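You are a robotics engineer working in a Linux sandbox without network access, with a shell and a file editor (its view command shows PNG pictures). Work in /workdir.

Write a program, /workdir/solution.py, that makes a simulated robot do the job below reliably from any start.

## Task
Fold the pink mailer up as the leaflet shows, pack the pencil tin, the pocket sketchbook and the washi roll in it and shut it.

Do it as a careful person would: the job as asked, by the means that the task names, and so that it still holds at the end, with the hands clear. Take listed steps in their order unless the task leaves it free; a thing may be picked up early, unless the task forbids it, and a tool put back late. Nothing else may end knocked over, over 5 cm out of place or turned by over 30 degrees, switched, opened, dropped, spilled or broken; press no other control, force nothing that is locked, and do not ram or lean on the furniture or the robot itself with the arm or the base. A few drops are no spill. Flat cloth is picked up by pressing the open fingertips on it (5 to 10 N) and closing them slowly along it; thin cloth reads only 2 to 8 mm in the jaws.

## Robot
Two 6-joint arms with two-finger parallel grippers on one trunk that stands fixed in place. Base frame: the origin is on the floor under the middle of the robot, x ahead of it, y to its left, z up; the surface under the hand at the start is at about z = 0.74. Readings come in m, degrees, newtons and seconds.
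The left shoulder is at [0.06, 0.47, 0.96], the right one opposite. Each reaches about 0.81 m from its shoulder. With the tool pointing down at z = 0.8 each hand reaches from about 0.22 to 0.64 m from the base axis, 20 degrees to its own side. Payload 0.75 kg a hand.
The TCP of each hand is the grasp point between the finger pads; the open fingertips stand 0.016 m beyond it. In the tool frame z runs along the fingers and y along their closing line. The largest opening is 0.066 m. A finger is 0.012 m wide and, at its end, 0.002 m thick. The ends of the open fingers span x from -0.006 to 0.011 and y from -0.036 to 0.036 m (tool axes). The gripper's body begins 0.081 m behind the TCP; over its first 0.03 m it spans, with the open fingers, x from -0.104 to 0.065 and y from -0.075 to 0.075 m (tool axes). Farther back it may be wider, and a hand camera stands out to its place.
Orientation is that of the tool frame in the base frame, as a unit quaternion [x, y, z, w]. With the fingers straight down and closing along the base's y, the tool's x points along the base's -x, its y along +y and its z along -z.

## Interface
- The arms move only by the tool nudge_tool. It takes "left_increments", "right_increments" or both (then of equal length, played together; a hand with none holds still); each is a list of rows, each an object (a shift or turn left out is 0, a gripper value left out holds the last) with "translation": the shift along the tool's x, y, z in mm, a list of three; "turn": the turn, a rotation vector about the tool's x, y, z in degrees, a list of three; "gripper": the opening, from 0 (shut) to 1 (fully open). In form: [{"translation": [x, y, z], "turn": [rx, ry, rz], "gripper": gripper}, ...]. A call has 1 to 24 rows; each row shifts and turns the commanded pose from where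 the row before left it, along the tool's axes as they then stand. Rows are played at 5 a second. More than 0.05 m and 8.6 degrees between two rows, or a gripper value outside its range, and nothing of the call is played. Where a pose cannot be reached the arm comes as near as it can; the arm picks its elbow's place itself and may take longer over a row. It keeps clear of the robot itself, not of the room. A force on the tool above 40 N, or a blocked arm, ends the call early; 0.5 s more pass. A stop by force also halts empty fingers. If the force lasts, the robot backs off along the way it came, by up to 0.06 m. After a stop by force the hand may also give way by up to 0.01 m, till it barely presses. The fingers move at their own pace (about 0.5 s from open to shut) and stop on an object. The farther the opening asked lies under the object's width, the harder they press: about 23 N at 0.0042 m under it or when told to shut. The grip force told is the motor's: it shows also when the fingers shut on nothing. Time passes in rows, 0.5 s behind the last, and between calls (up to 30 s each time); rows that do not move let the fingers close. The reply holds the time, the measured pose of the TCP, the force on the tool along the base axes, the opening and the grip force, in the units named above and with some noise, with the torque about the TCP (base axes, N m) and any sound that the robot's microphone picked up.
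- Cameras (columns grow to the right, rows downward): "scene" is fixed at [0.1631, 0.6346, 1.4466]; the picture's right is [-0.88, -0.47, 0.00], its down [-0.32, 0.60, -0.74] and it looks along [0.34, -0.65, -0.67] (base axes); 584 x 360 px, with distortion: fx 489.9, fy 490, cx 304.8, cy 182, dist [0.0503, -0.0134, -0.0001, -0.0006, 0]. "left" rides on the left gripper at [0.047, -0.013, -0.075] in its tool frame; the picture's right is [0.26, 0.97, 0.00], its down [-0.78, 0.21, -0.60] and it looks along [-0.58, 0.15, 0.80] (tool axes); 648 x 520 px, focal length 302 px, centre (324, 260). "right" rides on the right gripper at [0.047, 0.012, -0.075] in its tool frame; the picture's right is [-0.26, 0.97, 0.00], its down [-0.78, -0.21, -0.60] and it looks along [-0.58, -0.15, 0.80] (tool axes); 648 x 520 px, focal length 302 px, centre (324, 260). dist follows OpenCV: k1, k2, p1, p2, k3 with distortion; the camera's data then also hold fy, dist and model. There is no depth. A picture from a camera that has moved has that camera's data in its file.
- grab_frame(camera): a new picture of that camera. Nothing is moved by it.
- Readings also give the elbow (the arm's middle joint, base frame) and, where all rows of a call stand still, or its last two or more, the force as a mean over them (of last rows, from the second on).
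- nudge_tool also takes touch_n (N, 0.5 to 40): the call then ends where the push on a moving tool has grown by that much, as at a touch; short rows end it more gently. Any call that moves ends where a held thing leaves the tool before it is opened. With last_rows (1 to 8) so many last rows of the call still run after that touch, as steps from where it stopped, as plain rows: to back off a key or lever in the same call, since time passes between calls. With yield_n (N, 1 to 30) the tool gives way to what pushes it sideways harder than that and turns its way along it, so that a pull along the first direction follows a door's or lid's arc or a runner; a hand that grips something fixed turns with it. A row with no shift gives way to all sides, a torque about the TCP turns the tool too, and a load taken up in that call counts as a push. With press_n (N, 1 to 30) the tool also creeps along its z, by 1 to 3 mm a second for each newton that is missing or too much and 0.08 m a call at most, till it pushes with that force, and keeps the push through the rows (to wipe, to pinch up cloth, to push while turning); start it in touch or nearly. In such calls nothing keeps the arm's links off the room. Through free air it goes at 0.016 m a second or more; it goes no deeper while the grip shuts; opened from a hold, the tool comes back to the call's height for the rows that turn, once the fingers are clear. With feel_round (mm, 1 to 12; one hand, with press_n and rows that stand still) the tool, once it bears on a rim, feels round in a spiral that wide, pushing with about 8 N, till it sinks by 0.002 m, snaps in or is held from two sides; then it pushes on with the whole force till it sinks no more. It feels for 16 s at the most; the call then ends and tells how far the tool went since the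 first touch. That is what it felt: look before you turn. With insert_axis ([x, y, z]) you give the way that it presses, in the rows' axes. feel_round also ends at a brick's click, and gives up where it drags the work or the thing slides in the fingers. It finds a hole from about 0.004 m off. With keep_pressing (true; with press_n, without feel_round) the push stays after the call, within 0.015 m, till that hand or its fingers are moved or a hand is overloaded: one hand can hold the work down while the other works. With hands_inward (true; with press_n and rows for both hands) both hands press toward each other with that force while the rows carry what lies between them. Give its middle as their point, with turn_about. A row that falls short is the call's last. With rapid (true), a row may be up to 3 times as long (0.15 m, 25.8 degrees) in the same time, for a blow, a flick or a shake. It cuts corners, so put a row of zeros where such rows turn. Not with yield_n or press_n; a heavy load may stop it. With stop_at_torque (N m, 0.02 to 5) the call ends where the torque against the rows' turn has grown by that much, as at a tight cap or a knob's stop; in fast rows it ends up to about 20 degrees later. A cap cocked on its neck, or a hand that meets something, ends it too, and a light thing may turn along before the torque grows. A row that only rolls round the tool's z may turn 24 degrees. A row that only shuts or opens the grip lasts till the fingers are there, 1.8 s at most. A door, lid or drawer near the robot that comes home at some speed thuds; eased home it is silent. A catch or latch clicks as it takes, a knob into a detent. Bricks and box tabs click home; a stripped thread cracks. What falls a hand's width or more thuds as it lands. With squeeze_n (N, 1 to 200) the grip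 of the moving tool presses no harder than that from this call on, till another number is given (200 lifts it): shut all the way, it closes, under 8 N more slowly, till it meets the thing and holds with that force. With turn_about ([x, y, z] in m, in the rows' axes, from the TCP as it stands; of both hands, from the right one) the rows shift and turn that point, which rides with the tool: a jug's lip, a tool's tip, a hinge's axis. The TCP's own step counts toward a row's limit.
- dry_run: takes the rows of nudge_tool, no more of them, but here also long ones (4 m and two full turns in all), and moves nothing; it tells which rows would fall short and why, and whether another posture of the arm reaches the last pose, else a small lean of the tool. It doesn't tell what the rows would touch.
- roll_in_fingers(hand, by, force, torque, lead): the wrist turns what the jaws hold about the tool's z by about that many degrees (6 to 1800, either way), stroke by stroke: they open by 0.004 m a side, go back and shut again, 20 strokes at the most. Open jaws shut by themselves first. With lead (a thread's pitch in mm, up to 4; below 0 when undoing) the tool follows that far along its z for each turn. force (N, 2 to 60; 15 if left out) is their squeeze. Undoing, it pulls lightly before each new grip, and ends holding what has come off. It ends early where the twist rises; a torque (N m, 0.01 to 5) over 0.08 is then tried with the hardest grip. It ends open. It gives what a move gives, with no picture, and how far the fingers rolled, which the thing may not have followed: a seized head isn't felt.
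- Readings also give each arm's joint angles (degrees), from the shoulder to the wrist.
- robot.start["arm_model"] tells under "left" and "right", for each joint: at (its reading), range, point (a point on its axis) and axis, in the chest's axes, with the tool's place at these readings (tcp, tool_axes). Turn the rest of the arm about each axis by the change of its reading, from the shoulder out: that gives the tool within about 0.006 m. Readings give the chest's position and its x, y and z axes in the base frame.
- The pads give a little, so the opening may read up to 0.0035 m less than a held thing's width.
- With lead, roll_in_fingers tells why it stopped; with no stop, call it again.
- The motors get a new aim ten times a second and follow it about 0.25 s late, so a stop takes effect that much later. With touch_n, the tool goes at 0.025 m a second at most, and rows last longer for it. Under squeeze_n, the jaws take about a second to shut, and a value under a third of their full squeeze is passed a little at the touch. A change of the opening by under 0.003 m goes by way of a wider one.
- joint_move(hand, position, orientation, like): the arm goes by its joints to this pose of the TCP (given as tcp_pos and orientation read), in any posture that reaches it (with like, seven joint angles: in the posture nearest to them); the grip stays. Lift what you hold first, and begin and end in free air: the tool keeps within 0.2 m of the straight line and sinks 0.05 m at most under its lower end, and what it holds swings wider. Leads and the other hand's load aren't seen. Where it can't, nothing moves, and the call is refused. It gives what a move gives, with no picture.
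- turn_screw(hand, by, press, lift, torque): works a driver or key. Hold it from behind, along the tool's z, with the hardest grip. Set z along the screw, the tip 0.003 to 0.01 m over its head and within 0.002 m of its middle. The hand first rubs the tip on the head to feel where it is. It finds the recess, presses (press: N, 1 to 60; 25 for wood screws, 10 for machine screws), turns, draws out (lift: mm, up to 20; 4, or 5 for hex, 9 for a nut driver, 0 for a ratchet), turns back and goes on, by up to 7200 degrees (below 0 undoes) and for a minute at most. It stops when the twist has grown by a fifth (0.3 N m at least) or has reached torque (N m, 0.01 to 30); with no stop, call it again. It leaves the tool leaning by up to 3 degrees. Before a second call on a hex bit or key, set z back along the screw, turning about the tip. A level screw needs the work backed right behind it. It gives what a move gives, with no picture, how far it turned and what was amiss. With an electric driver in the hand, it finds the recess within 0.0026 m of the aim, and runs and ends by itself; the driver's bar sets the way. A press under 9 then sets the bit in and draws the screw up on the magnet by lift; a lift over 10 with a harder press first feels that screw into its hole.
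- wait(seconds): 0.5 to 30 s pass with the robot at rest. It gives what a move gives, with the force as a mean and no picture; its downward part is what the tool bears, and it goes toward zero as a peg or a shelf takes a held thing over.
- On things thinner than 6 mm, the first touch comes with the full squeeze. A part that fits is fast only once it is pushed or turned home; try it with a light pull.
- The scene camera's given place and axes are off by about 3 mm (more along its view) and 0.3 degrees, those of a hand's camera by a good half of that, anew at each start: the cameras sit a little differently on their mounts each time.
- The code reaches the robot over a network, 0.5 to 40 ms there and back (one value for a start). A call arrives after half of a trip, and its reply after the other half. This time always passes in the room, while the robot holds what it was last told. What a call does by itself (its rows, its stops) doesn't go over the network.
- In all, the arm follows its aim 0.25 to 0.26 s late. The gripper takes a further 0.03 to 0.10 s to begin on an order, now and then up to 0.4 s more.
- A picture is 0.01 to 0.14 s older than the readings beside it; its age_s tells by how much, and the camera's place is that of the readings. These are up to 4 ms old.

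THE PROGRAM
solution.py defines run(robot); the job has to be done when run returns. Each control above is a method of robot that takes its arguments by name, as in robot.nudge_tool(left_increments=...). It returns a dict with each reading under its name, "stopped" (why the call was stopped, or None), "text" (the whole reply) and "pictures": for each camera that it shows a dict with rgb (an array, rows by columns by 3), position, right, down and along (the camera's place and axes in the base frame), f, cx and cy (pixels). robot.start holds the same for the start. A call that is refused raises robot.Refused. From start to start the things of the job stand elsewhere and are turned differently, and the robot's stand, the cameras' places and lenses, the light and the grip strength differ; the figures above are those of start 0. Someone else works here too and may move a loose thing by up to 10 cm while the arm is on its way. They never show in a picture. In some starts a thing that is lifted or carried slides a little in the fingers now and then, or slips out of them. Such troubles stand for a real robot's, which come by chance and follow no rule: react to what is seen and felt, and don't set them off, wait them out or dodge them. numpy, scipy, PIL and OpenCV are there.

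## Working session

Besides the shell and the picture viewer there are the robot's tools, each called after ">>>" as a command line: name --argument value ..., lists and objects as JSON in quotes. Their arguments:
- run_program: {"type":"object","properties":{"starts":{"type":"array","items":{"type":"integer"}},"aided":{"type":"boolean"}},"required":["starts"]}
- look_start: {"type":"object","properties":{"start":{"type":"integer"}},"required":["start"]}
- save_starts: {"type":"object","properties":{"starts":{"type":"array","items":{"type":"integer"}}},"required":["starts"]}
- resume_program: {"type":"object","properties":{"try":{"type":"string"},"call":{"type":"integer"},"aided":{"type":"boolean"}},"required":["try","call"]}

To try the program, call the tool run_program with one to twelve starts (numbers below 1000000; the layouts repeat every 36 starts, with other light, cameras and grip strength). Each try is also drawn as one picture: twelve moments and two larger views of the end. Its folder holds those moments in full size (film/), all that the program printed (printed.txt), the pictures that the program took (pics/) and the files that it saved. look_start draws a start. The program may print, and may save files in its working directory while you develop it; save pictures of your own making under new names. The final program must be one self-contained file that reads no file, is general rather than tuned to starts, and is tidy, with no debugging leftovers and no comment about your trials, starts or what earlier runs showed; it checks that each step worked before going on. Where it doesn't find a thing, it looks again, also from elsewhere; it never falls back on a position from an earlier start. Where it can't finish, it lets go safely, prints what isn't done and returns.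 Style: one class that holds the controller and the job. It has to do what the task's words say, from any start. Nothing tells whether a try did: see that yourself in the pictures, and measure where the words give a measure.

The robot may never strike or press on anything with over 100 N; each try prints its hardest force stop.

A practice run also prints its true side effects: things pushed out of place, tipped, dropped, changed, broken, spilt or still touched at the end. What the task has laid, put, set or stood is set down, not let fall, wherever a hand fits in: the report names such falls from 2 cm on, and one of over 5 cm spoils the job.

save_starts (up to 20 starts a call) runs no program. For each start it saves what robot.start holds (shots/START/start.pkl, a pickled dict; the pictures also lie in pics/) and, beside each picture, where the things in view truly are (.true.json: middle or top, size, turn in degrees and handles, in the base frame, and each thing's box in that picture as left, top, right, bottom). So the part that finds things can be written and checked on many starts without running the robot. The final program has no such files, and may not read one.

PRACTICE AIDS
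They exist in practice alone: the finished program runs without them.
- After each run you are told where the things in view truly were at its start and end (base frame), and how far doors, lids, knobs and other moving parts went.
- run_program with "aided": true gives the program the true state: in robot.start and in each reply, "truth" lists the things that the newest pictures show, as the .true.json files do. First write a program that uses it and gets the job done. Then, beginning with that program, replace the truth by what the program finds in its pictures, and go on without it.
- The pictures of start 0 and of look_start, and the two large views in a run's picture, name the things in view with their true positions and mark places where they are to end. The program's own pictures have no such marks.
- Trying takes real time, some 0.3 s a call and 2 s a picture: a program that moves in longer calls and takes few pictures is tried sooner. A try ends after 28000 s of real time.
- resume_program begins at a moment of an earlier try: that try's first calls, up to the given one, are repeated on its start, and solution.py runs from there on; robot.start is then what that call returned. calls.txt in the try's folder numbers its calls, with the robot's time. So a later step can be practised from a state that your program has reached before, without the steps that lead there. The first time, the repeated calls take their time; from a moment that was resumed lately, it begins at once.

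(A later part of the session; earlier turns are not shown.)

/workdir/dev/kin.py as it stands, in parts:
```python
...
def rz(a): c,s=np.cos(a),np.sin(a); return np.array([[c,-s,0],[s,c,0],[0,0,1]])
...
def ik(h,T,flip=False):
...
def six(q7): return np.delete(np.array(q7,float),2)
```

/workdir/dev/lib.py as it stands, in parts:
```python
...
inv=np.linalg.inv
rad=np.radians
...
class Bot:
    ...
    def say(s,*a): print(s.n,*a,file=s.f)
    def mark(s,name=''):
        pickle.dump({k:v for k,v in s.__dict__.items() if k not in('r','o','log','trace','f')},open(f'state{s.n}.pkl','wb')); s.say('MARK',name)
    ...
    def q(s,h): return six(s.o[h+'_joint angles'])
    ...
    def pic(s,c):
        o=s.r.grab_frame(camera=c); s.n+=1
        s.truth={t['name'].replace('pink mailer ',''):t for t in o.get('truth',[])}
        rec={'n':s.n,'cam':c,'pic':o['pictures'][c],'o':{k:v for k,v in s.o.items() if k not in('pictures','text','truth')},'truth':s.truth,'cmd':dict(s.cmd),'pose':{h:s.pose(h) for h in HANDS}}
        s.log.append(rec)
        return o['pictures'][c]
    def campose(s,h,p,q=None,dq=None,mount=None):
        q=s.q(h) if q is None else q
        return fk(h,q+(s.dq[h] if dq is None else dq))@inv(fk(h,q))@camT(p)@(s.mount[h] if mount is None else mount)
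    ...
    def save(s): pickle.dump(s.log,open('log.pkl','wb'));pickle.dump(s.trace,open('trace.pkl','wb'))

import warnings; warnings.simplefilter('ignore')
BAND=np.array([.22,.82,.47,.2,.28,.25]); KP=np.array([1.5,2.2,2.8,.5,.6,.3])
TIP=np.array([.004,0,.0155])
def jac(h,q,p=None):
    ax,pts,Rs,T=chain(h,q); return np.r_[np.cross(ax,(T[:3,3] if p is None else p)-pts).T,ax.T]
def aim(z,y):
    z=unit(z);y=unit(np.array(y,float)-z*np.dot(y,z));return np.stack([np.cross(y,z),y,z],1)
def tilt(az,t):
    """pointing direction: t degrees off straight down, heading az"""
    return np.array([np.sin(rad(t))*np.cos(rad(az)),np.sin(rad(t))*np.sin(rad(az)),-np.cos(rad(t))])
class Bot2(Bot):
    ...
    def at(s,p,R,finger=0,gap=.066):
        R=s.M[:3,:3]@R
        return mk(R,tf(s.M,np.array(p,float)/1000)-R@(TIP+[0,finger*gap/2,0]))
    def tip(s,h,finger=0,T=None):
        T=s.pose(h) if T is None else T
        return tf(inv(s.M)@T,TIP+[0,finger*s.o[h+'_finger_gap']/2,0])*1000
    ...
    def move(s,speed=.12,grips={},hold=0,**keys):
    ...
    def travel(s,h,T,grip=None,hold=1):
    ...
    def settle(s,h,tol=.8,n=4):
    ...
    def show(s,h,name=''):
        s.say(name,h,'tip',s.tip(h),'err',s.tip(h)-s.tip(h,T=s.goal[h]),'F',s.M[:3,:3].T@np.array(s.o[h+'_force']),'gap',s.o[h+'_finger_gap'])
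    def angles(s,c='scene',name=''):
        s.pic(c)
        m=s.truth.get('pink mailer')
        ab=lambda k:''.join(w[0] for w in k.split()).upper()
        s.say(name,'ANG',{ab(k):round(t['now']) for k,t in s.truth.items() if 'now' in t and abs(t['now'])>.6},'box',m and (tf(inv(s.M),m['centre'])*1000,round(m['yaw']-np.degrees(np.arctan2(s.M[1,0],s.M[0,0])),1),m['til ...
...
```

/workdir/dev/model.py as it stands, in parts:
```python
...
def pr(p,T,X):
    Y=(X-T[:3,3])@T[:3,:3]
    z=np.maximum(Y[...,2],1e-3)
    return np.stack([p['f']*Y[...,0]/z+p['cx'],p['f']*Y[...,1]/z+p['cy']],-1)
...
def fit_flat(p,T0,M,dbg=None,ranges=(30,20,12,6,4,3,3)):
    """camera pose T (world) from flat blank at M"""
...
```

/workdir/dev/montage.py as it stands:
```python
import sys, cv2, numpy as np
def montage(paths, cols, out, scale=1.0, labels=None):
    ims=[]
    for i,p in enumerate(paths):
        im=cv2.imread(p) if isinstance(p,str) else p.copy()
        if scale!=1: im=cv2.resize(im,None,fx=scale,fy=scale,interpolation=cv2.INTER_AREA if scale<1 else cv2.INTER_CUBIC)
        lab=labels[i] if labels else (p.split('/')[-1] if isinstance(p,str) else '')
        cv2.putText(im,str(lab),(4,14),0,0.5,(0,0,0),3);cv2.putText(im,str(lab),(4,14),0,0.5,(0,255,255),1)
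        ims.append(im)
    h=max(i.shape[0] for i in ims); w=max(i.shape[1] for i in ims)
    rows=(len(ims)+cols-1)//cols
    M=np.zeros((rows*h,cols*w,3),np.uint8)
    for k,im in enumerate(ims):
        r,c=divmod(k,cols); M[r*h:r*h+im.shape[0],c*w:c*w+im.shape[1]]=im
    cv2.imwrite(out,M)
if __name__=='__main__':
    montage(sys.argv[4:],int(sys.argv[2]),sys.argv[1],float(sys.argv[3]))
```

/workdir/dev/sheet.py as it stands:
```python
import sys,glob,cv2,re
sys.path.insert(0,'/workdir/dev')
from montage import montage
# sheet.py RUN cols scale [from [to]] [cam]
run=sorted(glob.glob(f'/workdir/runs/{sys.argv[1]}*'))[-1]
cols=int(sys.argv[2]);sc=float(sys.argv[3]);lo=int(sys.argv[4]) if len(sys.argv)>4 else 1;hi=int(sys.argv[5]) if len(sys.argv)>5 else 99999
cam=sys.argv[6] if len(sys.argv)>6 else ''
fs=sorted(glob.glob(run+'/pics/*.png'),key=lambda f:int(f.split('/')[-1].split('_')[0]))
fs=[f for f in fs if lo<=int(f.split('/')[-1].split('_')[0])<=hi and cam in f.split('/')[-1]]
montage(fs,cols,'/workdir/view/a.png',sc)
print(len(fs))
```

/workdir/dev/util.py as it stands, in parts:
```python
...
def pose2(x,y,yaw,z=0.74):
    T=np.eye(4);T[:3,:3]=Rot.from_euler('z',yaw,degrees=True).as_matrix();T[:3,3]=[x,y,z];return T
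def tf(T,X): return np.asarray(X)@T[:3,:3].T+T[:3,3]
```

```bash
cd /workdir; cat $(ls -d runs/* | tail -1)/out.txt
```

```text
3 view right 141 141 0.10441258478505121
5 view right 111 113 0.17394493795730023
7 view right 109 110 0.13630279064046621
9 view right 134 134 0.13865249905169388
12 view left 137 137 0.17316047979732682
14 view left 96 97 0.17457523790676285
16 view left 121 121 0.14991800542075343
18 view left 136 139 0.14352529317988477
18 calib [-1.29 -0.18  0.3   1.97  1.89  1.35  0.84  0.78  2.2   0.13  0.05  0.01] [ 0.94  0.28 -0.47 -1.16 -1.02 -0.97 -0.63 -0.09  2.9  -0.04 -0.06 -0.04] [-1.07  0.21  0.58] 25.141156092202763
24 settle left 3 [ 0.25 -0.18  1.06] bias [-0.07  0.54 -0.23 -0.86  0.    0.74]
24  left tip [-39.75  19.82   9.06] err [ 0.25 -0.18  1.06] F [-0.21 -0.08 -2.5 ] gap 0.0001
25 5 left tip [-39.    21.1    5.82] err [1.   1.1  0.82] F [-3.14 -1.95  1.6 ] gap 0.0001
26 3 left tip [-38.79  21.41   4.91] err [1.21 1.41 1.91] F [-4.67 -2.98  4.  ] gap 0.0001
27 1 left tip [-38.01  21.86   4.73] err [1.99 1.86 3.73] F [-4.76 -3.78  6.2 ] gap 0.0001
28 -1 left tip [-37.2   22.49   4.75] err [2.8  2.49 5.75] F [-5.2  -1.41  7.9 ] gap 0.0001
28 MARK touch
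29 [0, 0, -5] left tip [-38.46  21.8    4.78] err [1.54 1.8  1.78] F [4.68 1.27 3.4 ] gap 0.0001
29 [-0.01  0.17 -1.13  0.17 -0.04  0.12] [3.07, -4.91, 4.07] [-0.12, -0.05, 0.15]
30 [0, 0, -10] left tip [-39.41  21.62   4.45] err [0.59 1.62 1.45] F [ 6.54  2.57 11.8 ] gap 0.0001
30 [-0.01 -1.07 -1.54  0.85 -0.04  0.16] [3.8, -6.31, 11.27] [-0.19, 0.12, 0.04]
31 [0, 0, -15] left tip [-39.4   21.57   4.14] err [0.6  1.57 1.14] F [ 5.44  2.69 23.6 ] gap 0.0001
31 [ 0.09 -2.42 -2.05  1.33 -0.03  0.19] [2.7, -5.13, 22.6] [-0.26, 0.19, -0.03]
32 [5, 0, -15] left tip [-39.3   21.57   4.24] err [0.7  1.57 1.24] F [-4.05 -1.04 20.7 ] gap 0.0001
32 [-0.7  -2.02 -1.51  0.26  0.49  0.14] [-0.6, 2.79, 21.15] [-0.14, -0.01, 0.05]
33 [-5, 0, -15] left tip [-41.08  21.36   3.99] err [-1.08  1.36  0.99] F [10.4   2.02 24.6 ] gap 0.0001
33 [ 0.88 -2.82 -2.6   1.5  -0.15  0.65] [2.93, -9.86, 25.05] [-0.42, 0.0, 0.22]
34 [0, 5, -15] left tip [-40.83  21.82   3.82] err [-0.83  1.82  0.82] F [-5.03 -6.06 30.5 ] gap 0.0001
34 [ 1.98 -2.33 -1.46  0.59  1.38  0.29] [-7.62, 4.46, 29.84] [-0.05, 0.29, -0.22]
35 [0, -5, -15] left tip [-43.06  19.3    4.46] err [-3.06 -0.7   1.46] F [ 2.53  3.63 22.3 ] gap 0.0001
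35 [-1.8  -2.71 -2.55  0.06 -0.24  0.8 ] [4.78, -2.02, 21.94] [-0.29, -0.11, 0.21]
36 [0, 0, -15] left tip [-43.08  19.53   4.07] err [-3.08 -0.47  1.07] F [-6.36 -2.79 32.8 ] gap 0.0001
36 [-0.01 -2.42 -2.05  0.43  1.17  0.49] [-3.43, 6.62, 31.9] [-0.15, 0.32, -0.09]
37 [0, 0, -10] left tip [-43.1   19.55   4.43] err [-3.1  -0.45  1.43] F [-7.53 -4.17 19.6 ] gap 0.0001
37 [-0.01 -1.27 -1.54 -0.75  0.96  1.36] [-4.94, 6.25, 20.7] [-0.11, 0.11, -0.01]
38  ANG {'LOW': 1} box (array([-0.38, -4.08,  1.  ]), np.float64(-0.6), 0)
44 settle right 3 [ 0.48 -0.88 -0.32] bias [ 0.15  0.11 -0.07  0.27  0.24  0.34]
45 4 right tip [134.49 -79.45   3.95] err [ 1.49 -1.45 -0.05] F [ 1.35 -1.36  2.9 ] gap 0.0
46 2 right tip [132.44 -78.23   2.66] err [-0.56 -0.23  0.66] F [ 0.52 -2.48  1.9 ] gap 0.0
47 1 right tip [132.24 -78.16   2.07] err [-0.76 -0.16  1.07] F [ 1.05 -3.14  5.2 ] gap 0.0
48 0 right tip [132.23 -78.16   1.97] err [-0.77 -0.16  1.97] F [ 4.58 -5.66 10.8 ] gap 0.0
49 -1 right tip [132.3  -78.09   1.99] err [-0.7  -0.09  2.99] F [ 6.87 -7.64 14.9 ] gap 0.0
49 MARK at ear
50  right tip [126.82 -75.63   2.67] err [-0.68  2.37  2.17] F [ 2.84 -1.54 -1.8 ] gap 0.0
51  right tip [125.37 -74.54   4.12] err [-1.73  3.46  3.62] F [ 5.35 -1.62 -0.6 ] gap 0.0
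52 5 right tip [119.11 -78.11   9.9 ] err [-7.71 -0.11  4.8 ] F [-1.35  3.17 -4.2 ] gap 0.0
53 10 right tip [120.15 -81.68  12.99] err [-6.14 -3.68  3.83] F [-0.66  1.28 -3.9 ] gap 0.0
54  ANG {'LOW': 1} box (array([ 0.61, -4.19,  1.  ]), np.float64(-1.6), 0)
55 20 right tip [119.46 -81.54  19.84] err [-4.71 -3.54  2.77] F [-0.88  2.01 -4.  ] gap 0.0
56 30 right tip [117.42 -81.96  26.18] err [-3.28 -3.96  1.68] F [-0.1   0.01 -3.4 ] gap 0.0
57 45 right tip [110.53 -78.72  35.23] err [-2.71 -0.72  1.  ] F [-0.82 -0.11 -3.4 ] gap 0.0
58  ANG {'LOW': 1} box (array([ 0.61, -4.19,  1.  ]), np.float64(-1.6), 0)
```

```bash
cd /workdir/dev; cat > t8.py <<'EOF'
from lib import *
Tr=pickle.load(open('runs/006_start25/trace.pkl','rb'))
for h,lo,hi in(('left',25,37),('right',45,53)):
  for t in Tr:
    if lo<=t['n']<=hi:
        o=t['o'];c=t['cmd'][h];qc=ik(h,c);q=six(o[h+'_joint angles'])
        F=o.get(h+'_mean force',o[h+'_force'])
        print(t['n'],'e',q-qc,'tau',jac(h,q).T@np.r_[F,o[h+'_moment']])
  print(q)
EOF
python3 t8.py
```

```text
25 e [ 0.09 -0.16 -0.12 -0.99  0.39  0.52] tau [ 0.34 -0.04  0.97 -0.18  0.7  -0.04]
26 e [-0.01 -0.22 -0.17 -1.    0.51  0.69] tau [ 0.51 -0.98  0.95 -0.14  1.   -0.05]
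27 e [-0.01 -0.38 -0.21 -1.01  0.64  0.75] tau [ 0.88 -2.08  0.51  0.02  1.15 -0.05]
28 e [-0.01 -0.55 -0.35 -0.92  0.67  0.72] tau [-0.43 -3.23 -0.35  0.04  0.73 -0.03]
29 e [-0.01  0.17 -1.13  0.17 -0.04  0.12] tau [-0.14 -3.55 -3.4   0.81 -0.94  0.08]
30 e [-0.01 -1.07 -1.54  0.85 -0.04  0.16] tau [ 0.04 -7.78 -6.    1.45 -0.95  0.08]
31 e [ 0.09 -2.42 -2.05  1.33 -0.03  0.19] tau [  0.28 -13.71  -8.73   2.12  -0.64   0.05]
32 e [-0.7  -2.02 -1.51  0.26  0.49  0.14] tau [ -0.6  -11.27  -5.36   1.22   0.13   0.02]
33 e [ 0.88 -2.82 -2.6   1.5  -0.15  0.65] tau [  1.33 -16.03 -11.     2.86  -1.23   0.14]
34 e [ 1.98 -2.33 -1.46  0.59  1.38  0.29] tau [  2.49 -14.57  -5.46   1.68   1.9   -0.03]
35 e [-1.8  -2.71 -2.55  0.06 -0.24  0.8 ] tau [ -1.86 -13.27  -8.3    1.77  -1.26   0.08]
36 e [-0.01 -2.42 -2.05  0.43  1.17  0.49] tau [ -0.25 -15.88  -6.4    1.72   1.26   0.08]
37 e [-0.01 -1.27 -1.54 -0.75  0.96  1.36] tau [ 0.48 -9.71 -3.04  0.96  1.3   0.04]
[48.7 47.  84.9 47.2 36.9 18.9]
45 e [ 0.35 -0.84  0.42  0.43  0.17  0.56] tau [ 0.08 -0.58  0.4  -0.16  0.41 -0.03]
46 e [ 0.45 -0.68  0.41  0.33  0.46  0.08] tau [ 0.49 -0.1   0.85 -0.29  0.22 -0.04]
47 e [ 0.35 -0.7   0.39  0.19  0.5   0.18] tau [ 0.5  -0.98  0.81 -0.25  0.62  0.01]
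48 e [ 0.25 -0.92  0.43 -0.06  0.64  0.38] tau [ 0.23 -2.02  1.74 -0.48  1.02  0.03]
49 e [ 0.15 -1.04  0.47 -0.3   0.78  0.59] tau [ 0.18 -2.76  2.45 -0.69  1.35  0.03]
50 e [-0.12  0.22  0.21 -0.18  0.46  0.38] tau [-0.28  1.14  1.4  -0.35 -0.38 -0.01]
51 e [-0.85  0.31  0.43  0.13 -0.21  0.  ] tau [-0.91  1.04  1.81 -0.48 -0.89 -0.05]
52 e [ 0.11  0.79 -0.36  1.06  0.48 -0.73] tau [-0.61  0.78 -0.84  0.33 -0.78  0.06]
53 e [ 0.21  0.6  -0.21  1.06  0.36 -0.85] tau [-0.24  1.06 -0.02  0.06 -0.65  0.03]
[ 32.8  26.2 136.4  96.4  37.  -62.5]
```

```bash
cd /workdir; sed -i 's/KP=np.array(\[1.5,2.2,2.8,.5,.6,.3\])/KP=np.array([1.15,4.6,4.0,.9,1.1,.2])/; s/TIP=np.array(\[.004,0,.0155\])/TIP=np.array([.004,0,.016])/' dev/lib.py
cat > solution.py <<'EOF'
import sys; sys.path.insert(0,'/workdir/dev')
from lib import *
def run(robot):
    b=Bot2(robot,('006_start25',28))
    try:
        RL=b.M[:3,:3].T@b.goal['left'][:3,:3]
        b.move(left=b.at([-30,-30,15],RL))
        b.move(left=b.at([-30,-40,6],RL))
        b.move(.02,left=(b.at([-30,-40,4.8],RL),[0,0,-15]),hold=2);b.show('left')
        RR=aim(tilt(180,20),[1,0,0]);f=1
        if abs(ik('right',b.at([132,-78,40],RR))[5])>120: RR=aim(tilt(180,20),[-1,0,0]);f=-1
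        b.travel('right',b.at([133,-78,50],RR,f),1)
        b.move(right=b.at([133,-78,6],RR,f));b.settle('right')
        def sh(n): b.say(n,'tip',b.tip('right',f),'F',b.M[:3,:3].T@b.o['right_force'],'L',b.tip('left'))
        for z in(3,2,1,0):
            b.move(.02,right=b.at([133,-78,z],RR,f));sh(z)
        b.mark('at ear')
        b.move(.02,right=(b.at([127.1,-78,.9],RR,f),[0,0,-2]));sh('')
        b.move(.02,right=(b.at([127.1,-78,.9],RR,f),[-4,0,-2]));sh('');b.pic('right')
        for a in(3,6,10,20,30,45):
            c,s=np.cos(rad(a)),np.sin(rad(a))
            b.move(.02,right=(b.at([80+47*c,-78,1+47*s],RR,f),[-4*c,0,-4*s]));sh(a)
            if a in(10,45): b.angles('right')
        b.mark('45')
    finally: b.save()
EOF
```

```text
(no output)
```

>>> resume_program --try "006_start25" --call 28 --aided true

```text
start 25: the program ran to its end; ended at 68 s after 24 calls; force stops 0; side effects: parcel is still touched; picture: runs/007_start25/film.png
truly, at the start (base frame, m): pink mailer middle [0.337, -0.049, 0.741], turned -84.0 degrees; pencil tin middle [0.524, 0.239, 0.754], turned -85.0 degrees; pink mailer inside top [0.341, -0.049, 0.743], turned -84.0 degrees; pocket sketchbook middle [0.37, 0.239, 0.754], turned -6.0 degrees; washi roll middle [0.448, 0.239, 0.754], turned -90.0 degrees; pink mailer back wall middle [0.419, -0.041, 0.741], turned to -0.0 degrees (shut 90.0, open 0.0); pink mailer front wall middle [0.254, -0.058, 0.741], turned to 0.0 degrees (shut 90.0, open 0.0); pink mailer left outer wall middle [0.325, 0.065, 0.741], turned to -0.0 degrees (shut 90.0, open 0.0); pink mailer right outer wall middle [0.348, -0.164, 0.741], turned to -0.0 degrees (shut 90.0, open 0.0); pink mailer left back ear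 middle [0.408, 0.061, 0.741], turned to 0.0 degrees (shut 90.0, open 0.0); pink mailer right back ear middle [0.428, -0.143, 0.741], turned to 0.0 degrees (shut 90.0, open 0.0); pink mailer left front ear middle [0.245, 0.044, 0.741], turned to -0.0 degrees (shut 90.0, open 0.0); pink mailer right front ear middle [0.266, -0.16, 0.741], turned to -0.0 degrees (shut 90.0, open 0.0); order board middle [0.448, 0.239, 0.745], turned -90.0 degrees; pink mailer left wall top middle [0.322, 0.1, 0.741], turned to -0.0 degrees (shut 90.0, open 0.0); pink mailer lid middle [0.5, -0.033, 0.741], turned to -0.0 degrees (shut 90.0, open 0.0)
truly, at the end (base frame, m): pink mailer middle [0.331, -0.053, 0.741], turned -83.0 degrees; pencil tin middle [0.524, 0.239, 0.754], turned -85.0 degrees; pink mailer inside top [0.335, -0.052, 0.743], turned -83.0 degrees; pocket sketchbook middle [0.37, 0.239, 0.754], turned -6.0 degrees; washi roll middle [0.448, 0.239, 0.754], turned -90.0 degrees; pink mailer right front ear middle [0.262, -0.165, 0.742], turned to 0.0 degrees (shut 90.0, open 0.0); pink mailer front wall middle [0.249, -0.063, 0.742], turned to 0.0 degrees (shut 90.0, open 0.0); pink mailer left outer wall middle [0.317, 0.061, 0.742], turned to 0.0 degrees (shut 90.0, open 0.0); pink mailer left front ear middle [0.238, 0.039, 0.742], turned to 0.0 degrees (shut 90.0, open 0.0); pink mailer right outer wall middle [0.345, -0.167, 0.742], turned to 0.0 degrees (shut 90.0, open 0.0); pink mailer left wall top middle [0.313, 0.096, 0.742], turned to 0.0 degrees (shut 90.0, open 0.0); pink mailer right wall top middle [0.349, -0.202, 0.742], turned to 0.0 degrees (shut 90.0, open 0.0); pink mailer back wall middle [0.414, -0.043, 0.742], turned to -0.0 degrees (shut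 90.0, open 0.0); pink mailer left back ear middle [0.399, 0.059, 0.741], turned to 0.0 degrees (shut 90.0, open 0.0); pink mailer right inner wall middle [0.353, -0.235, 0.742], turned to 0.0 degrees (shut 90.0, open 0.0); pink mailer left inner wall middle [0.309, 0.13, 0.742], turned to 0.0 degrees (shut 90.0, open 0.0)
truly, parts that move: pink mailer back wall turns from 90 (shut) to 0 (open) degrees: -0 at the start, -0 to -0 on the way, -0 at the end; pink mailer front wall turns from 90 (shut) to 0 (open) degrees: 0 at the start, 0 to 0 on the way, 0 at the end; pink mailer left outer wall turns from 90 (shut) to 0 (open) degrees: -0 at the start, -0 to -0 on the way, 0 at the end; pink mailer right outer wall turns from 90 (shut) to 0 (open) degrees: -0 at the start, -0 to -0 on the way, 0 at the end; pink mailer left back ear turns from 90 (shut) to 0 (open) degrees: 0 at the start, 0 to 0 on the way, 0 at the end; pink mailer right back ear turns from 90 (shut) to 0 (open) degrees: 0 at the start, 0 to 0 on the way, 0 at the end; pink mailer left front ear turns from 90 (shut) to 0 (open) degrees: -0 at the start, -0 to -0 on the way, 0 at the end; pink mailer right front ear turns from 90 (shut) to 0 (open) degrees: -0 at the start, -0 to 8 on the way, 0 at the end
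```

```bash
cd /workdir; cat $(ls -d runs/* | tail -1)/out.txt; python3 dev/sheet.py 007 3 .9
```

```text
31  left tip [-31.21 -41.62   3.64] err [-1.21 -1.62 -1.16] F [-0.97 -0.59 22.3 ] gap 0.0
37 settle right 3 [ 1.22 -0.59  0.64] bias [ 0.11  0.06 -0.07  0.    0.14  0.  ]
38 3 tip [134.11 -77.97   3.23] F [ 0.5  -0.06  2.1 ] L [-31.17 -41.64   3.6 ]
39 2 tip [134.35 -78.19   1.59] F [-0.53  0.66  3.9 ] L [-31.17 -41.64   3.6 ]
40 1 tip [134.27 -78.14   1.56] F [ 1.79 -1.92  9.2 ] L [-31.17 -41.64   3.6 ]
41 0 tip [134.3  -78.06   1.58] F [ 3.27 -2.19 11.3 ] L [-31.26 -41.53   3.59]
41 MARK at ear
42  tip [134.11 -78.09   1.46] F [13.62 -9.32 16.1 ] L [-31.28 -41.53   3.58]
43  tip [130.84 -77.13   1.69] F [13.85 -5.62 13.1 ] L [-31.28 -41.53   3.58]
45 3 tip [130.67 -76.88   2.29] F [ 8.36  0.95 -3.9 ] L [-31.38 -41.53   3.58]
46 6 tip [130.35 -77.16   5.46] F [ 8.86 -0.82 -4.9 ] L [-31.38 -41.53   3.58]
47 10 tip [130.12 -77.     8.29] F [ 8.91 -0.42 -3.9 ] L [-31.48 -41.52   3.58]
48  ANG {'RFE': 8} box (array([ 4.36, -6.63,  1.  ]), np.float64(0.4), 0)
49 20 tip [117.83 -80.7   19.77] F [-0.63 -1.13 -2.6 ] L [-31.38 -41.52   3.68]
50 30 tip [114.73 -79.4   26.43] F [ 0.6  -0.07 -3.3 ] L [-31.38 -41.52   3.68]
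51 45 tip [110.1  -79.62  35.03] F [ 0.49 -0.16 -4.3 ] L [-31.38 -41.52   3.68]
52  ANG {} box (array([ 4.36, -6.63,  1.  ]), np.float64(0.4), 0)
52 MARK 45
3
```

View /workdir/view/a.png

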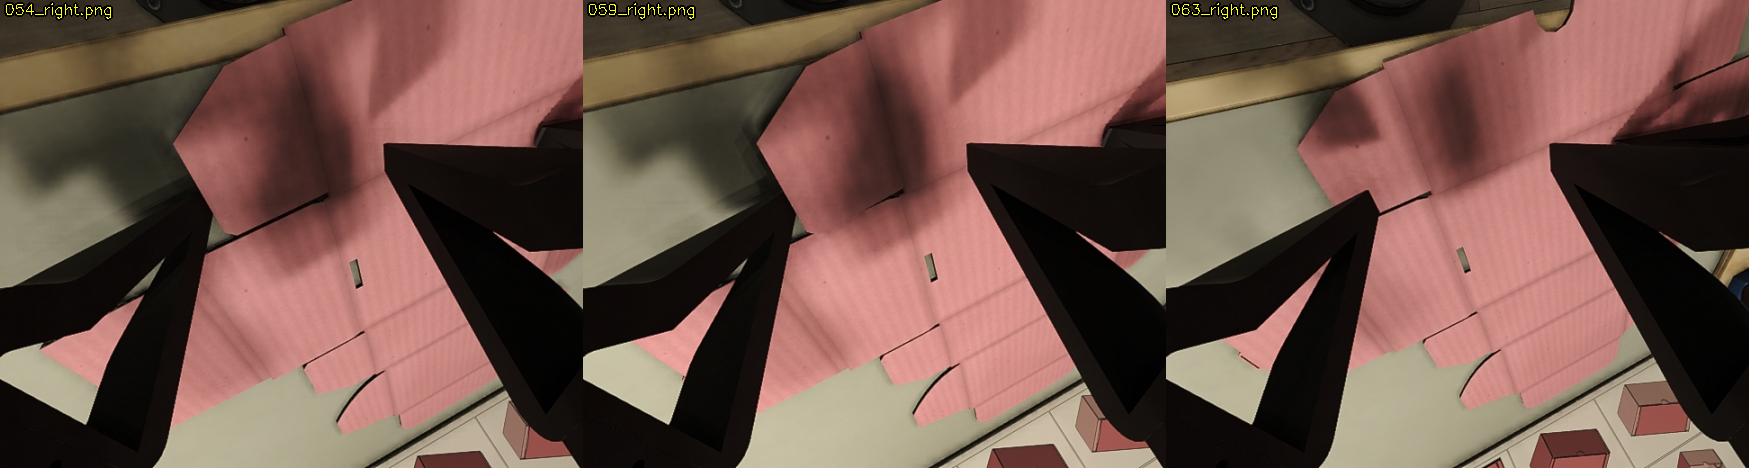

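```bash
cd /workdir; cat >> dev/lib.py <<'EOF'
    def locate(s,h):
        p=s.pic(h);C=s.campose(h,p);T,i=MD.fit_flat(p,C,s.M)
        ok=i['inl'];P=np.c_[i['P'],i['z']][ok]/1000
        # planar pose from back-projected fitted points
        uv=MD.pr(p,T,tf(s.M,P));d=np.c_[(uv-[p['cx'],p['cy']])/p['f'],np.ones(len(uv))]@C[:3,:3].T
        W=C[:3,3]+d*((.743-C[2,3])/d[:,2])[:,None];w=(1/np.linalg.norm(W-C[:3,3],axis=1)**4)[:,None];w/=w.sum()
        a=P[:,:2]-(w*P[:,:2]).sum(0);c=W[:,:2]-(w*W[:,:2]).sum(0)
        yaw=np.arctan2((w[:,0]*(a[:,0]*c[:,1]-a[:,1]*c[:,0])).sum(),(w*a*c).sum());t=(w*W[:,:2]).sum(0)-rz(yaw)[:2,:2]@(w*P[:,:2]).sum(0)
        M=pose2(*t,np.degrees(yaw));D=inv(s.M)@M;s.say('locate',i['n'],i['ok'],D[:2,3]*1000,np.degrees(np.arctan2(D[1,0],D[0,0])).round(2));s.M=M
    def best(s,h,p,z,y):
        """of the two rolls, the one easier on the wrist; returns R and sign"""
        o=[]
        for f in(1,-1):
            R=aim(z,np.array(y)*f);q=ik(h,s.at(p,R))
            o.append((999 if q is None else abs(q[5]),f,R))
        o.sort(key=lambda a:a[0]);return o[0][2],o[0][1]
EOF
cat > solution.py <<'EOF'
import sys; sys.path.insert(0,'/workdir/dev')
from lib import *
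def run(robot):
    b=Bot2(robot,('007_start25',41))
    try:
        def sh(n): b.say(n,'tip',b.tip('right',f),'F',b.M[:3,:3].T@b.o['right_force'],'L',b.tip('left'))
        f=1
        T=b.goal['right'].copy();T[2,3]+=.05;b.move(right=T,hold=1);b.locate('right')
        for tl,N in((8,4),(15,4),(30,4),(8,8)):
            RR,f=b.best('right',[132,-78,40],tilt(180,tl),[1,0,0])
            b.move(right=b.at([129,-78,30],RR,f))
            b.move(right=b.at([129,-78,6],RR,f));b.settle('right')
            b.move(.02,right=b.at([129,-78,0],RR,f));sh(('touch',tl,N))
            z0=b.tip('right',f)[2]
            K=[(b.at([127.1,-78,z0],RR,f),[-N,0,0])]
            b.move(.02,right=K);sh('push')
            K=[]
            for a in range(3,31,3):
                c,s=np.cos(rad(a)),np.sin(rad(a));K.append((b.at([80+47*c,-78,z0+47*s],RR,f),[-N*c,0,-N*s]))
            b.move(.04,right=K);sh('30');b.angles('right')
            if b.truth['right front ear']['now']>15: break
            b.move(right=b.at([129,-78,50],RR,f),hold=1);b.locate('right')
        b.mark('30')
    finally: b.save()
EOF
```

```text
(no output)
```

>>> resume_program --try "007_start25" --call 41 --aided true

```text
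start 25: the program ran to its end; ended at 81 s after 23 calls; force stops 0; side effects: parcel is still touched; parcel right front ear is still touched; picture: runs/008_start25/film.png
truly, at the start (base frame, m): pink mailer middle [0.337, -0.049, 0.741], turned -84.0 degrees; pencil tin middle [0.524, 0.239, 0.754], turned -85.0 degrees; pink mailer inside top [0.341, -0.049, 0.743], turned -84.0 degrees; pocket sketchbook middle [0.37, 0.239, 0.754], turned -6.0 degrees; washi roll middle [0.448, 0.239, 0.754], turned -90.0 degrees; pink mailer back wall middle [0.419, -0.041, 0.741], turned to -0.0 degrees (shut 90.0, open 0.0); pink mailer front wall middle [0.254, -0.058, 0.741], turned to 0.0 degrees (shut 90.0, open 0.0); pink mailer left outer wall middle [0.325, 0.065, 0.741], turned to -0.0 degrees (shut 90.0, open 0.0); pink mailer right outer wall middle [0.348, -0.164, 0.741], turned to -0.0 degrees (shut 90.0, open 0.0); pink mailer left back ear middle [0.408, 0.061, 0.741], turned to 0.0 degrees (shut 90.0, open 0.0); pink mailer right back ear middle [0.428, -0.143, 0.741], turned to 0.0 degrees (shut 90.0, open 0.0); pink mailer left front ear middle [0.245, 0.044, 0.741], turned to -0.0 degrees (shut 90.0, open 0.0); pink mailer right front ear middle [0.266, -0.16, 0.741], turned to -0.0 degrees (shut 90.0, open 0.0); order board middle [0.448, 0.239, 0.745], turned -90.0 degrees; pink mailer left wall top middle [0.322, 0.1, 0.741], turned to -0.0 degrees (shut 90.0, open 0.0); pink mailer lid middle [0.5, -0.033, 0.741], turned to -0.0 degrees (shut 90.0, open 0.0)
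truly, at the end (base frame, m): pink mailer middle [0.331, -0.053, 0.741], turned -83.0 degrees; pink mailer inside top [0.335, -0.053, 0.743], turned -83.0 degrees; pocket sketchbook middle [0.37, 0.239, 0.754], turned -6.0 degrees; washi roll middle [0.448, 0.239, 0.754], turned -90.0 degrees; pink mailer right front ear middle [0.262, -0.161, 0.754], turned to 33.3 degrees (shut 90.0, open 0.0); pink mailer front wall middle [0.249, -0.063, 0.741], turned to 0.0 degrees (shut 90.0, open 0.0); pink mailer left outer wall middle [0.317, 0.061, 0.742], turned to 0.0 degrees (shut 90.0, open 0.0); pink mailer left front ear middle [0.238, 0.039, 0.742], turned to 0.0 degrees (shut 90.0, open 0.0); pink mailer right outer wall middle [0.345, -0.167, 0.742], turned to 0.0 degrees (shut 90.0, open 0.0); pink mailer right wall top middle [0.349, -0.202, 0.742], turned to 0.0 degrees (shut 90.0, open 0.0); pink mailer left wall top middle [0.313, 0.096, 0.742], turned to 0.0 degrees (shut 90.0, open 0.0); pink mailer back wall middle [0.413, -0.043, 0.742], turned to -0.0 degrees (shut 90.0, open 0.0); pink mailer left back ear middle [0.399, 0.059, 0.741], turned to 0.0 degrees (shut 90.0, open 0.0); pink mailer right inner wall middle [0.353, -0.235, 0.742], turned to 0.0 degrees (shut 90.0, open 0.0); pink mailer left inner wall middle [0.309, 0.129, 0.742], turned to -0.0 degrees (shut 90.0, open 0.0); pink mailer right back ear middle [0.424, -0.145, 0.742], turned to 0.0 degrees (shut 90.0, open 0.0)
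truly, parts that move: pink mailer back wall turns from 90 (shut) to 0 (open) degrees: -0 at the start, -0 to -0 on the way, -0 at the end; pink mailer front wall turns from 90 (shut) to 0 (open) degrees: 0 at the start, 0 to 0 on the way, 0 at the end; pink mailer left outer wall turns from 90 (shut) to 0 (open) degrees: -0 at the start, -0 to -0 on the way, 0 at the end; pink mailer right outer wall turns from 90 (shut) to 0 (open) degrees: -0 at the start, -0 to -0 on the way, 0 at the end; pink mailer left back ear turns from 90 (shut) to 0 (open) degrees: 0 at the start, 0 to 0 on the way, 0 at the end; pink mailer right back ear turns from 90 (shut) to 0 (open) degrees: 0 at the start, 0 to 0 on the way, 0 at the end; pink mailer left front ear turns from 90 (shut) to 0 (open) degrees: -0 at the start, -0 to -0 on the way, 0 at the end; pink mailer right front ear turns from 90 (shut) to 0 (open) degrees: -0 at the start, -0 to 33.3 on the way, 33.3 at the end
```

```bash
cd /workdir; cat $(ls -d runs/* | tail -1)/out.txt
```

```text
43 locate 115 115 [ 2.46 -7.03] 1.26
49 settle right 3 [1.17 0.84 0.58] bias [ 0.11 -0.27  0.23  0.36  0.14 -0.28]
50 ('touch', 8, 4) tip [130.49 -77.49   1.25] F [ 2.53 -2.17 16.5 ] L [-34.58 -33.65   3.58]
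51 push tip [126.77 -76.96   1.55] F [ 7.22 -3.32  1.6 ] L [-34.69 -33.74   3.58]
52 30 tip [117.59 -77.77  25.63] F [ 0.23  0.17 -4.  ] L [-34.69 -33.73   3.68]
53  ANG {'RFE': 7} box (array([1.9 , 0.35, 1.  ]), np.float64(-0.8), 0)
55 locate 112 115 [ 0.97 -0.34] 0.14
60 settle right 3 [-0.2   0.02  0.57] bias [-0.1  -0.18  0.11  0.56 -0.2  -0.28]
61 ('touch', 15, 4) tip [129.98 -79.25   1.53] F [ 3.69 -1.02 15.5 ] L [-35.73 -33.21   3.58]
62 push tip [124.48 -78.71   3.25] F [ 5.39 -2.57  0.2 ] L [-35.74 -33.3    3.58]
63 30 tip [117.96 -79.73  24.43] F [ 1.49 -0.21 -4.  ] L [-35.74 -33.29   3.68]
64  ANG {'RFE': 33} box (array([0.94, 0.69, 1.  ]), np.float64(-1.0), 0)
64 MARK 30
```

```bash
cd /workdir; ls; ls dev runs view; cat dev/kin.py dev/util.py dev/model.py
```

```text
dev
pics
runs
shots
solution.py
start0
view
dev:
__pycache__
kin.py
lib.py
model.py
montage.py
runs
sheet.py
t1.py
t2.py
t2b.py
t3.py
t4.py
t5.py
t6.py
t7.py
t8.py
util.py

runs:
003_start2
004_start20
004_start25
004_start7
005_start25
006_start25
007_start25
008_start25

view:
a.png
b20.png
b25.png
rect.png
import numpy as np
from scipy.spatial.transform import Rotation as Rot
UP=np.hypot(.3,.06); BEND=np.arctan2(.06,.3); FORE=.3; HAND=.1997
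LIM=np.array([[-175,175],[-104,70],[2,178],[-175,175],[-105,126],[-175,175]],float)
def rx(a): c,s=np.cos(a),np.sin(a); return np.array([[1,0,0],[0,c,-s],[0,s,c]])
def ry(a): c,s=np.cos(a),np.sin(a); return np.array([[c,0,s],[0,1,0],[-s,0,c]])
def rz(a): c,s=np.cos(a),np.sin(a); return np.array([[c,-s,0],[s,c,0],[0,0,1]])
def mk(R,p): T=np.eye(4);T[:3,:3]=R;T[:3,3]=p;return T
SH={'left':np.array([.06,.47,.96]),'right':np.array([.06,-.47,.96])}
SG={'left':np.array([-1,1,1,-1,1,-1.]),'right':np.ones(6)}
def chain(h,q):
    """q: six angles, degrees -> axes, points, link rotations, tool pose"""
    a=np.radians(q)*SG[h]
    R1=rz(a[0]);R2=R1@ry(a[1]);pe=SH[h]+R2@[.06,0,.3];R3=R2@ry(a[2]-np.pi/2)
    pw=pe+R3@[FORE,0,0];R4=R3@rx(a[3]);R5=R4@ry(a[4]);R6=R5@rx(a[5])
    ax=np.array([[0,0,1],R1[:,1],R1[:,1],R3[:,0],R4[:,1],R5[:,0]])*SG[h][:,None]
    pts=np.array([SH[h],SH[h],pe,pw,pw,pw])
    return ax,pts,(R1,R2,R3,R4,R5,R6),mk(R6@ry(np.pi/2),pw+R6[:,0]*HAND)
def fk(h,q): return chain(h,q)[3]
def ik(h,T,flip=False):
    R6=T[:3,:3]@ry(-np.pi/2); w=T[:3,3]-R6[:,0]*HAND-SH[h]
    a0=np.arctan2(w[1],w[0]);r=np.hypot(w[0],w[1]);d=np.hypot(r,w[2])
    c=(d*d-UP*UP-FORE*FORE)/(2*UP*FORE)
    if c>1: return None
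    e=np.arccos(c)
    a1=np.arctan2(r,w[2])-np.arctan2(FORE*np.sin(e),UP+FORE*np.cos(e))-BEND
    a2=e+BEND
    W=(rz(a0)@ry(a1+a2-np.pi/2)).T@R6
    s=-1 if flip else 1
    a4=s*np.arccos(np.clip(W[0,0],-1,1));a3=np.arctan2(s*W[1,0],-s*W[2,0]);a5=np.arctan2(s*W[0,1],s*W[0,2])
    return np.degrees([a0,a1,a2,a3,a4,a5])*SG[h]
def six(q7): return np.delete(np.array(q7,float),2)
import json, numpy as np, cv2, glob
from scipy.spatial.transform import Rotation as Rot
np.set_printoptions(precision=4,suppress=True,linewidth=200)
def loadpic(path):
    d=json.load(open(path[:-4]+'.json'))
    for k in('position','right','down','along','dist'):
        if k in d: d[k]=np.array(d[k],float)
    d['rgb']=cv2.imread(path)[:,:,::-1].copy()
    return d
def camT(p):
    R=np.stack([p['right'],p['down'],p['along']],1); u,_,v=np.linalg.svd(R)
    T=np.eye(4);T[:3,:3]=u@v;T[:3,3]=p['position'];return T
def proj(p,X,T=None):
    T=camT(p) if T is None else T
    Y=(np.asarray(X)-T[:3,3])@T[:3,:3]
    x=Y[...,0]/Y[...,2];y=Y[...,1]/Y[...,2]
    if 'dist' in p:
        k1,k2,p1,p2,k3=p['dist'];r=x*x+y*y;g=1+k1*r+k2*r*r+k3*r**3
        x,y=x*g+2*p1*x*y+p2*(r+2*x*x),y*g+p1*(r+2*y*y)+2*p2*x*y
    return np.stack([p['f']*x+p['cx'],p.get('fy',p['f'])*y+p['cy']],-1)
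def truth0(i):
    T={}
    for c in ['scene','left','right']:
        for t in json.load(open(f'/workdir/shots/{i}/pics/000_{c}.true.json'))['things']: T[t['name']]=t
    return T
def pose2(x,y,yaw,z=0.74):
    T=np.eye(4);T[:3,:3]=Rot.from_euler('z',yaw,degrees=True).as_matrix();T[:3,3]=[x,y,z];return T
def tf(T,X): return np.asarray(X)@T[:3,:3].T+T[:3,3]
import numpy as np, cv2
from scipy.spatial.transform import Rotation as Rot
from kin import mk
def ex(v): return Rot.from_rotvec(v).as_matrix()
def rv(R): return Rot.from_matrix(R).as_rotvec()
TH=3.0
def mirror(P): return [(-x,y) for x,y in P]
HALF=[(0,-104),(5,-105.4),(8.7,-109),(10,-114.3),(80,-114.3),(80,-112.4),(102.7,-110.7),(127.1,-96.3),(127.1,-58),(123,-54.5),
      None,(126,-53),(146.4,-53),(146.4,-48.5),(153,-48.7),(214,-45.9),(214,45.9),(153,48.7),(146.4,48.5),(146.4,53),(126,53),
      None,(123,54.5),(127.1,58),(127.1,96.3),(102.7,110.7),(84,112.2),None,(84,119.3),(97.3,126.6),(112.4,140.7),(125.8,159),(125.8,188.3),(72,207.7),(72,214.4),(67.3,214.4),(67.3,252),(64.4,261),(57.7,267.3),(49,270.5),(0,270.5)]
def samples(step=5):
    P=[];D=[]
    for a,b in zip(HALF[:-1],HALF[1:]):
        if a is None or b is None: continue
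        a=np.array(a,float);b=np.array(b,float);L=np.linalg.norm(b-a)
        if L<8: continue
        n=int(max(1,(L-3)//step))
        for t in np.linspace(2.5/L,1-2.5/L,n) if n>1 else [.5]:
            p=a+(b-a)*t;d=(b-a)/L;nn=np.array([d[1],-d[0]])
            if p[0]>214 and abs(p[1])<11: continue
            P+= [p,p*[-1,1]];D+=[nn,nn*[-1,1]]
    return np.array(P),np.array(D)
def pink(rgb):
    f=rgb.astype(np.float32)
    return (f[...,0]-f[...,1])/(f[...,0]+f[...,1]+30)
def pr(p,T,X):
    Y=(X-T[:3,3])@T[:3,:3]
    z=np.maximum(Y[...,2],1e-3)
    return np.stack([p['f']*Y[...,0]/z+p['cx'],p['f']*Y[...,1]/z+p['cy']],-1)
def samp(im,uv): return cv2.remap(im,(uv[...,0]-PO).astype(np.float32),(uv[...,1]-PO).astype(np.float32),cv2.INTER_LINEAR,borderMode=cv2.BORDER_CONSTANT,borderValue=np.nan)
PO=0.5
def fit_flat(p,T0,M,dbg=None,ranges=(30,20,12,6,4,3,3)):
    """camera pose T (world) from flat blank at M"""
    P,N=samples()
    f=p['rgb'].astype(np.float32); ch=f[...,0]-f[...,1]; lum=f.max(2)
    T=T0.copy()
    for R in ranges:
        camM=(T[:3,3]-M[:3,3])@M[:3,:3]*1000
        face=((camM[:2]-P)*N).sum(1)>0
        z=np.full(len(P),TH)
        X=np.c_[P,z]/1000@M[:3,:3].T+M[:3,3]
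        Tg=np.c_[-N[:,1],N[:,0],0*z]@M[:3,:3].T
        uv=pr(p,T,X);t=pr(p,T,X+Tg*1e-3)-uv;t/=np.linalg.norm(t,axis=1)[:,None]+1e-9
        n=np.c_[t[:,1],-t[:,0]];o=pr(p,T,X+np.c_[N,0*z]@M[:3,:3].T*1e-3)-uv;n*=np.sign((n*o).sum(1))[:,None]
        s=np.arange(-R-3,R+3.01,.5)
        G=uv[:,None]+n[:,None]*s[None,:,None]
        c=np.mean([samp(ch,G+t[:,None]*k) for k in(-1.5,0,1.5)],0);l=samp(lum,G)
        g=(c[:,:-6]-c[:,6:]); lo=np.minimum(l[:,:-6],np.nanmax([l[:,6:],samp(lum,G[:,6:]+n[:,None]*5)],0)); sc=s[3:-3]
        g=np.where(np.isfinite(g)&(lo>np.nanpercentile(lum,80)*0.3),g,0)
        k=(g*(1-.3*np.abs(sc)/R)).argmax(1);ii=np.arange(len(k))
        ref=np.percentile(g[ii,k],80);ok=(g[ii,k]>.5*ref)&(k>2)&(k<len(sc)-3)
        g1=np.nan_to_num(c[:,:-1]-c[:,1:]);s1=s[:-1]+.25
        w=np.clip(g1,0,None)**2*(np.abs(s1[None]-sc[k][:,None])<2)
        d=(w*s1).sum(1)/(w.sum(1)+1e-9)
        tgt=uv+n*d[:,None]
        for it in range(4):
            u=pr(p,T,X);r=((tgt-u)*n).sum(1)
            J=np.zeros((len(X),6))
            for j in range(6):
                e=np.zeros(6);e[j]=1e-5;T2=mk(ex(e[3:])@T[:3,:3],T[:3,3]+e[:3]);J[:,j]=((pr(p,T2,X)-u)*n).sum(1)/1e-5
            w=ok/(1+(r/max(R/6,.4))**2)**(1 if R>6 else 2)
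            e0=np.r_[T0[:3,3]-T[:3,3],rv(T0[:3,:3]@T[:3,:3].T)];W=np.diag(1/np.r_[[.02]*3,[.06]*3]**2)*max(R/4,.5)**2
            H=J.T@(J*w[:,None])
            e=np.linalg.solve(H+W,J.T@(w*r)+W@e0)
            T=mk(ex(e[3:])@T[:3,:3],T[:3,3]+e[:3])
    inl=ok&(np.abs(r)<1)
    if dbg is not None:
        im=cv2.resize(p['rgb'][:,:,::-1],None,fx=2,fy=2)
        for a,b in zip(pr(p,T,X),inl):
            if np.abs(a).max()<2000: cv2.circle(im,tuple((a*2).astype(int)),2,(0,255,0) if b else (0,0,255),-1)
        dbg.append(im)
    return T,dict(n=int(inl.sum()),ok=int(ok.sum()),rms=float(np.sqrt(np.mean(r[inl]**2))) if inl.any() else 9,H=H,r=r,inl=inl,okm=ok,P=P,N=N,tgt=tgt,z=z)
```

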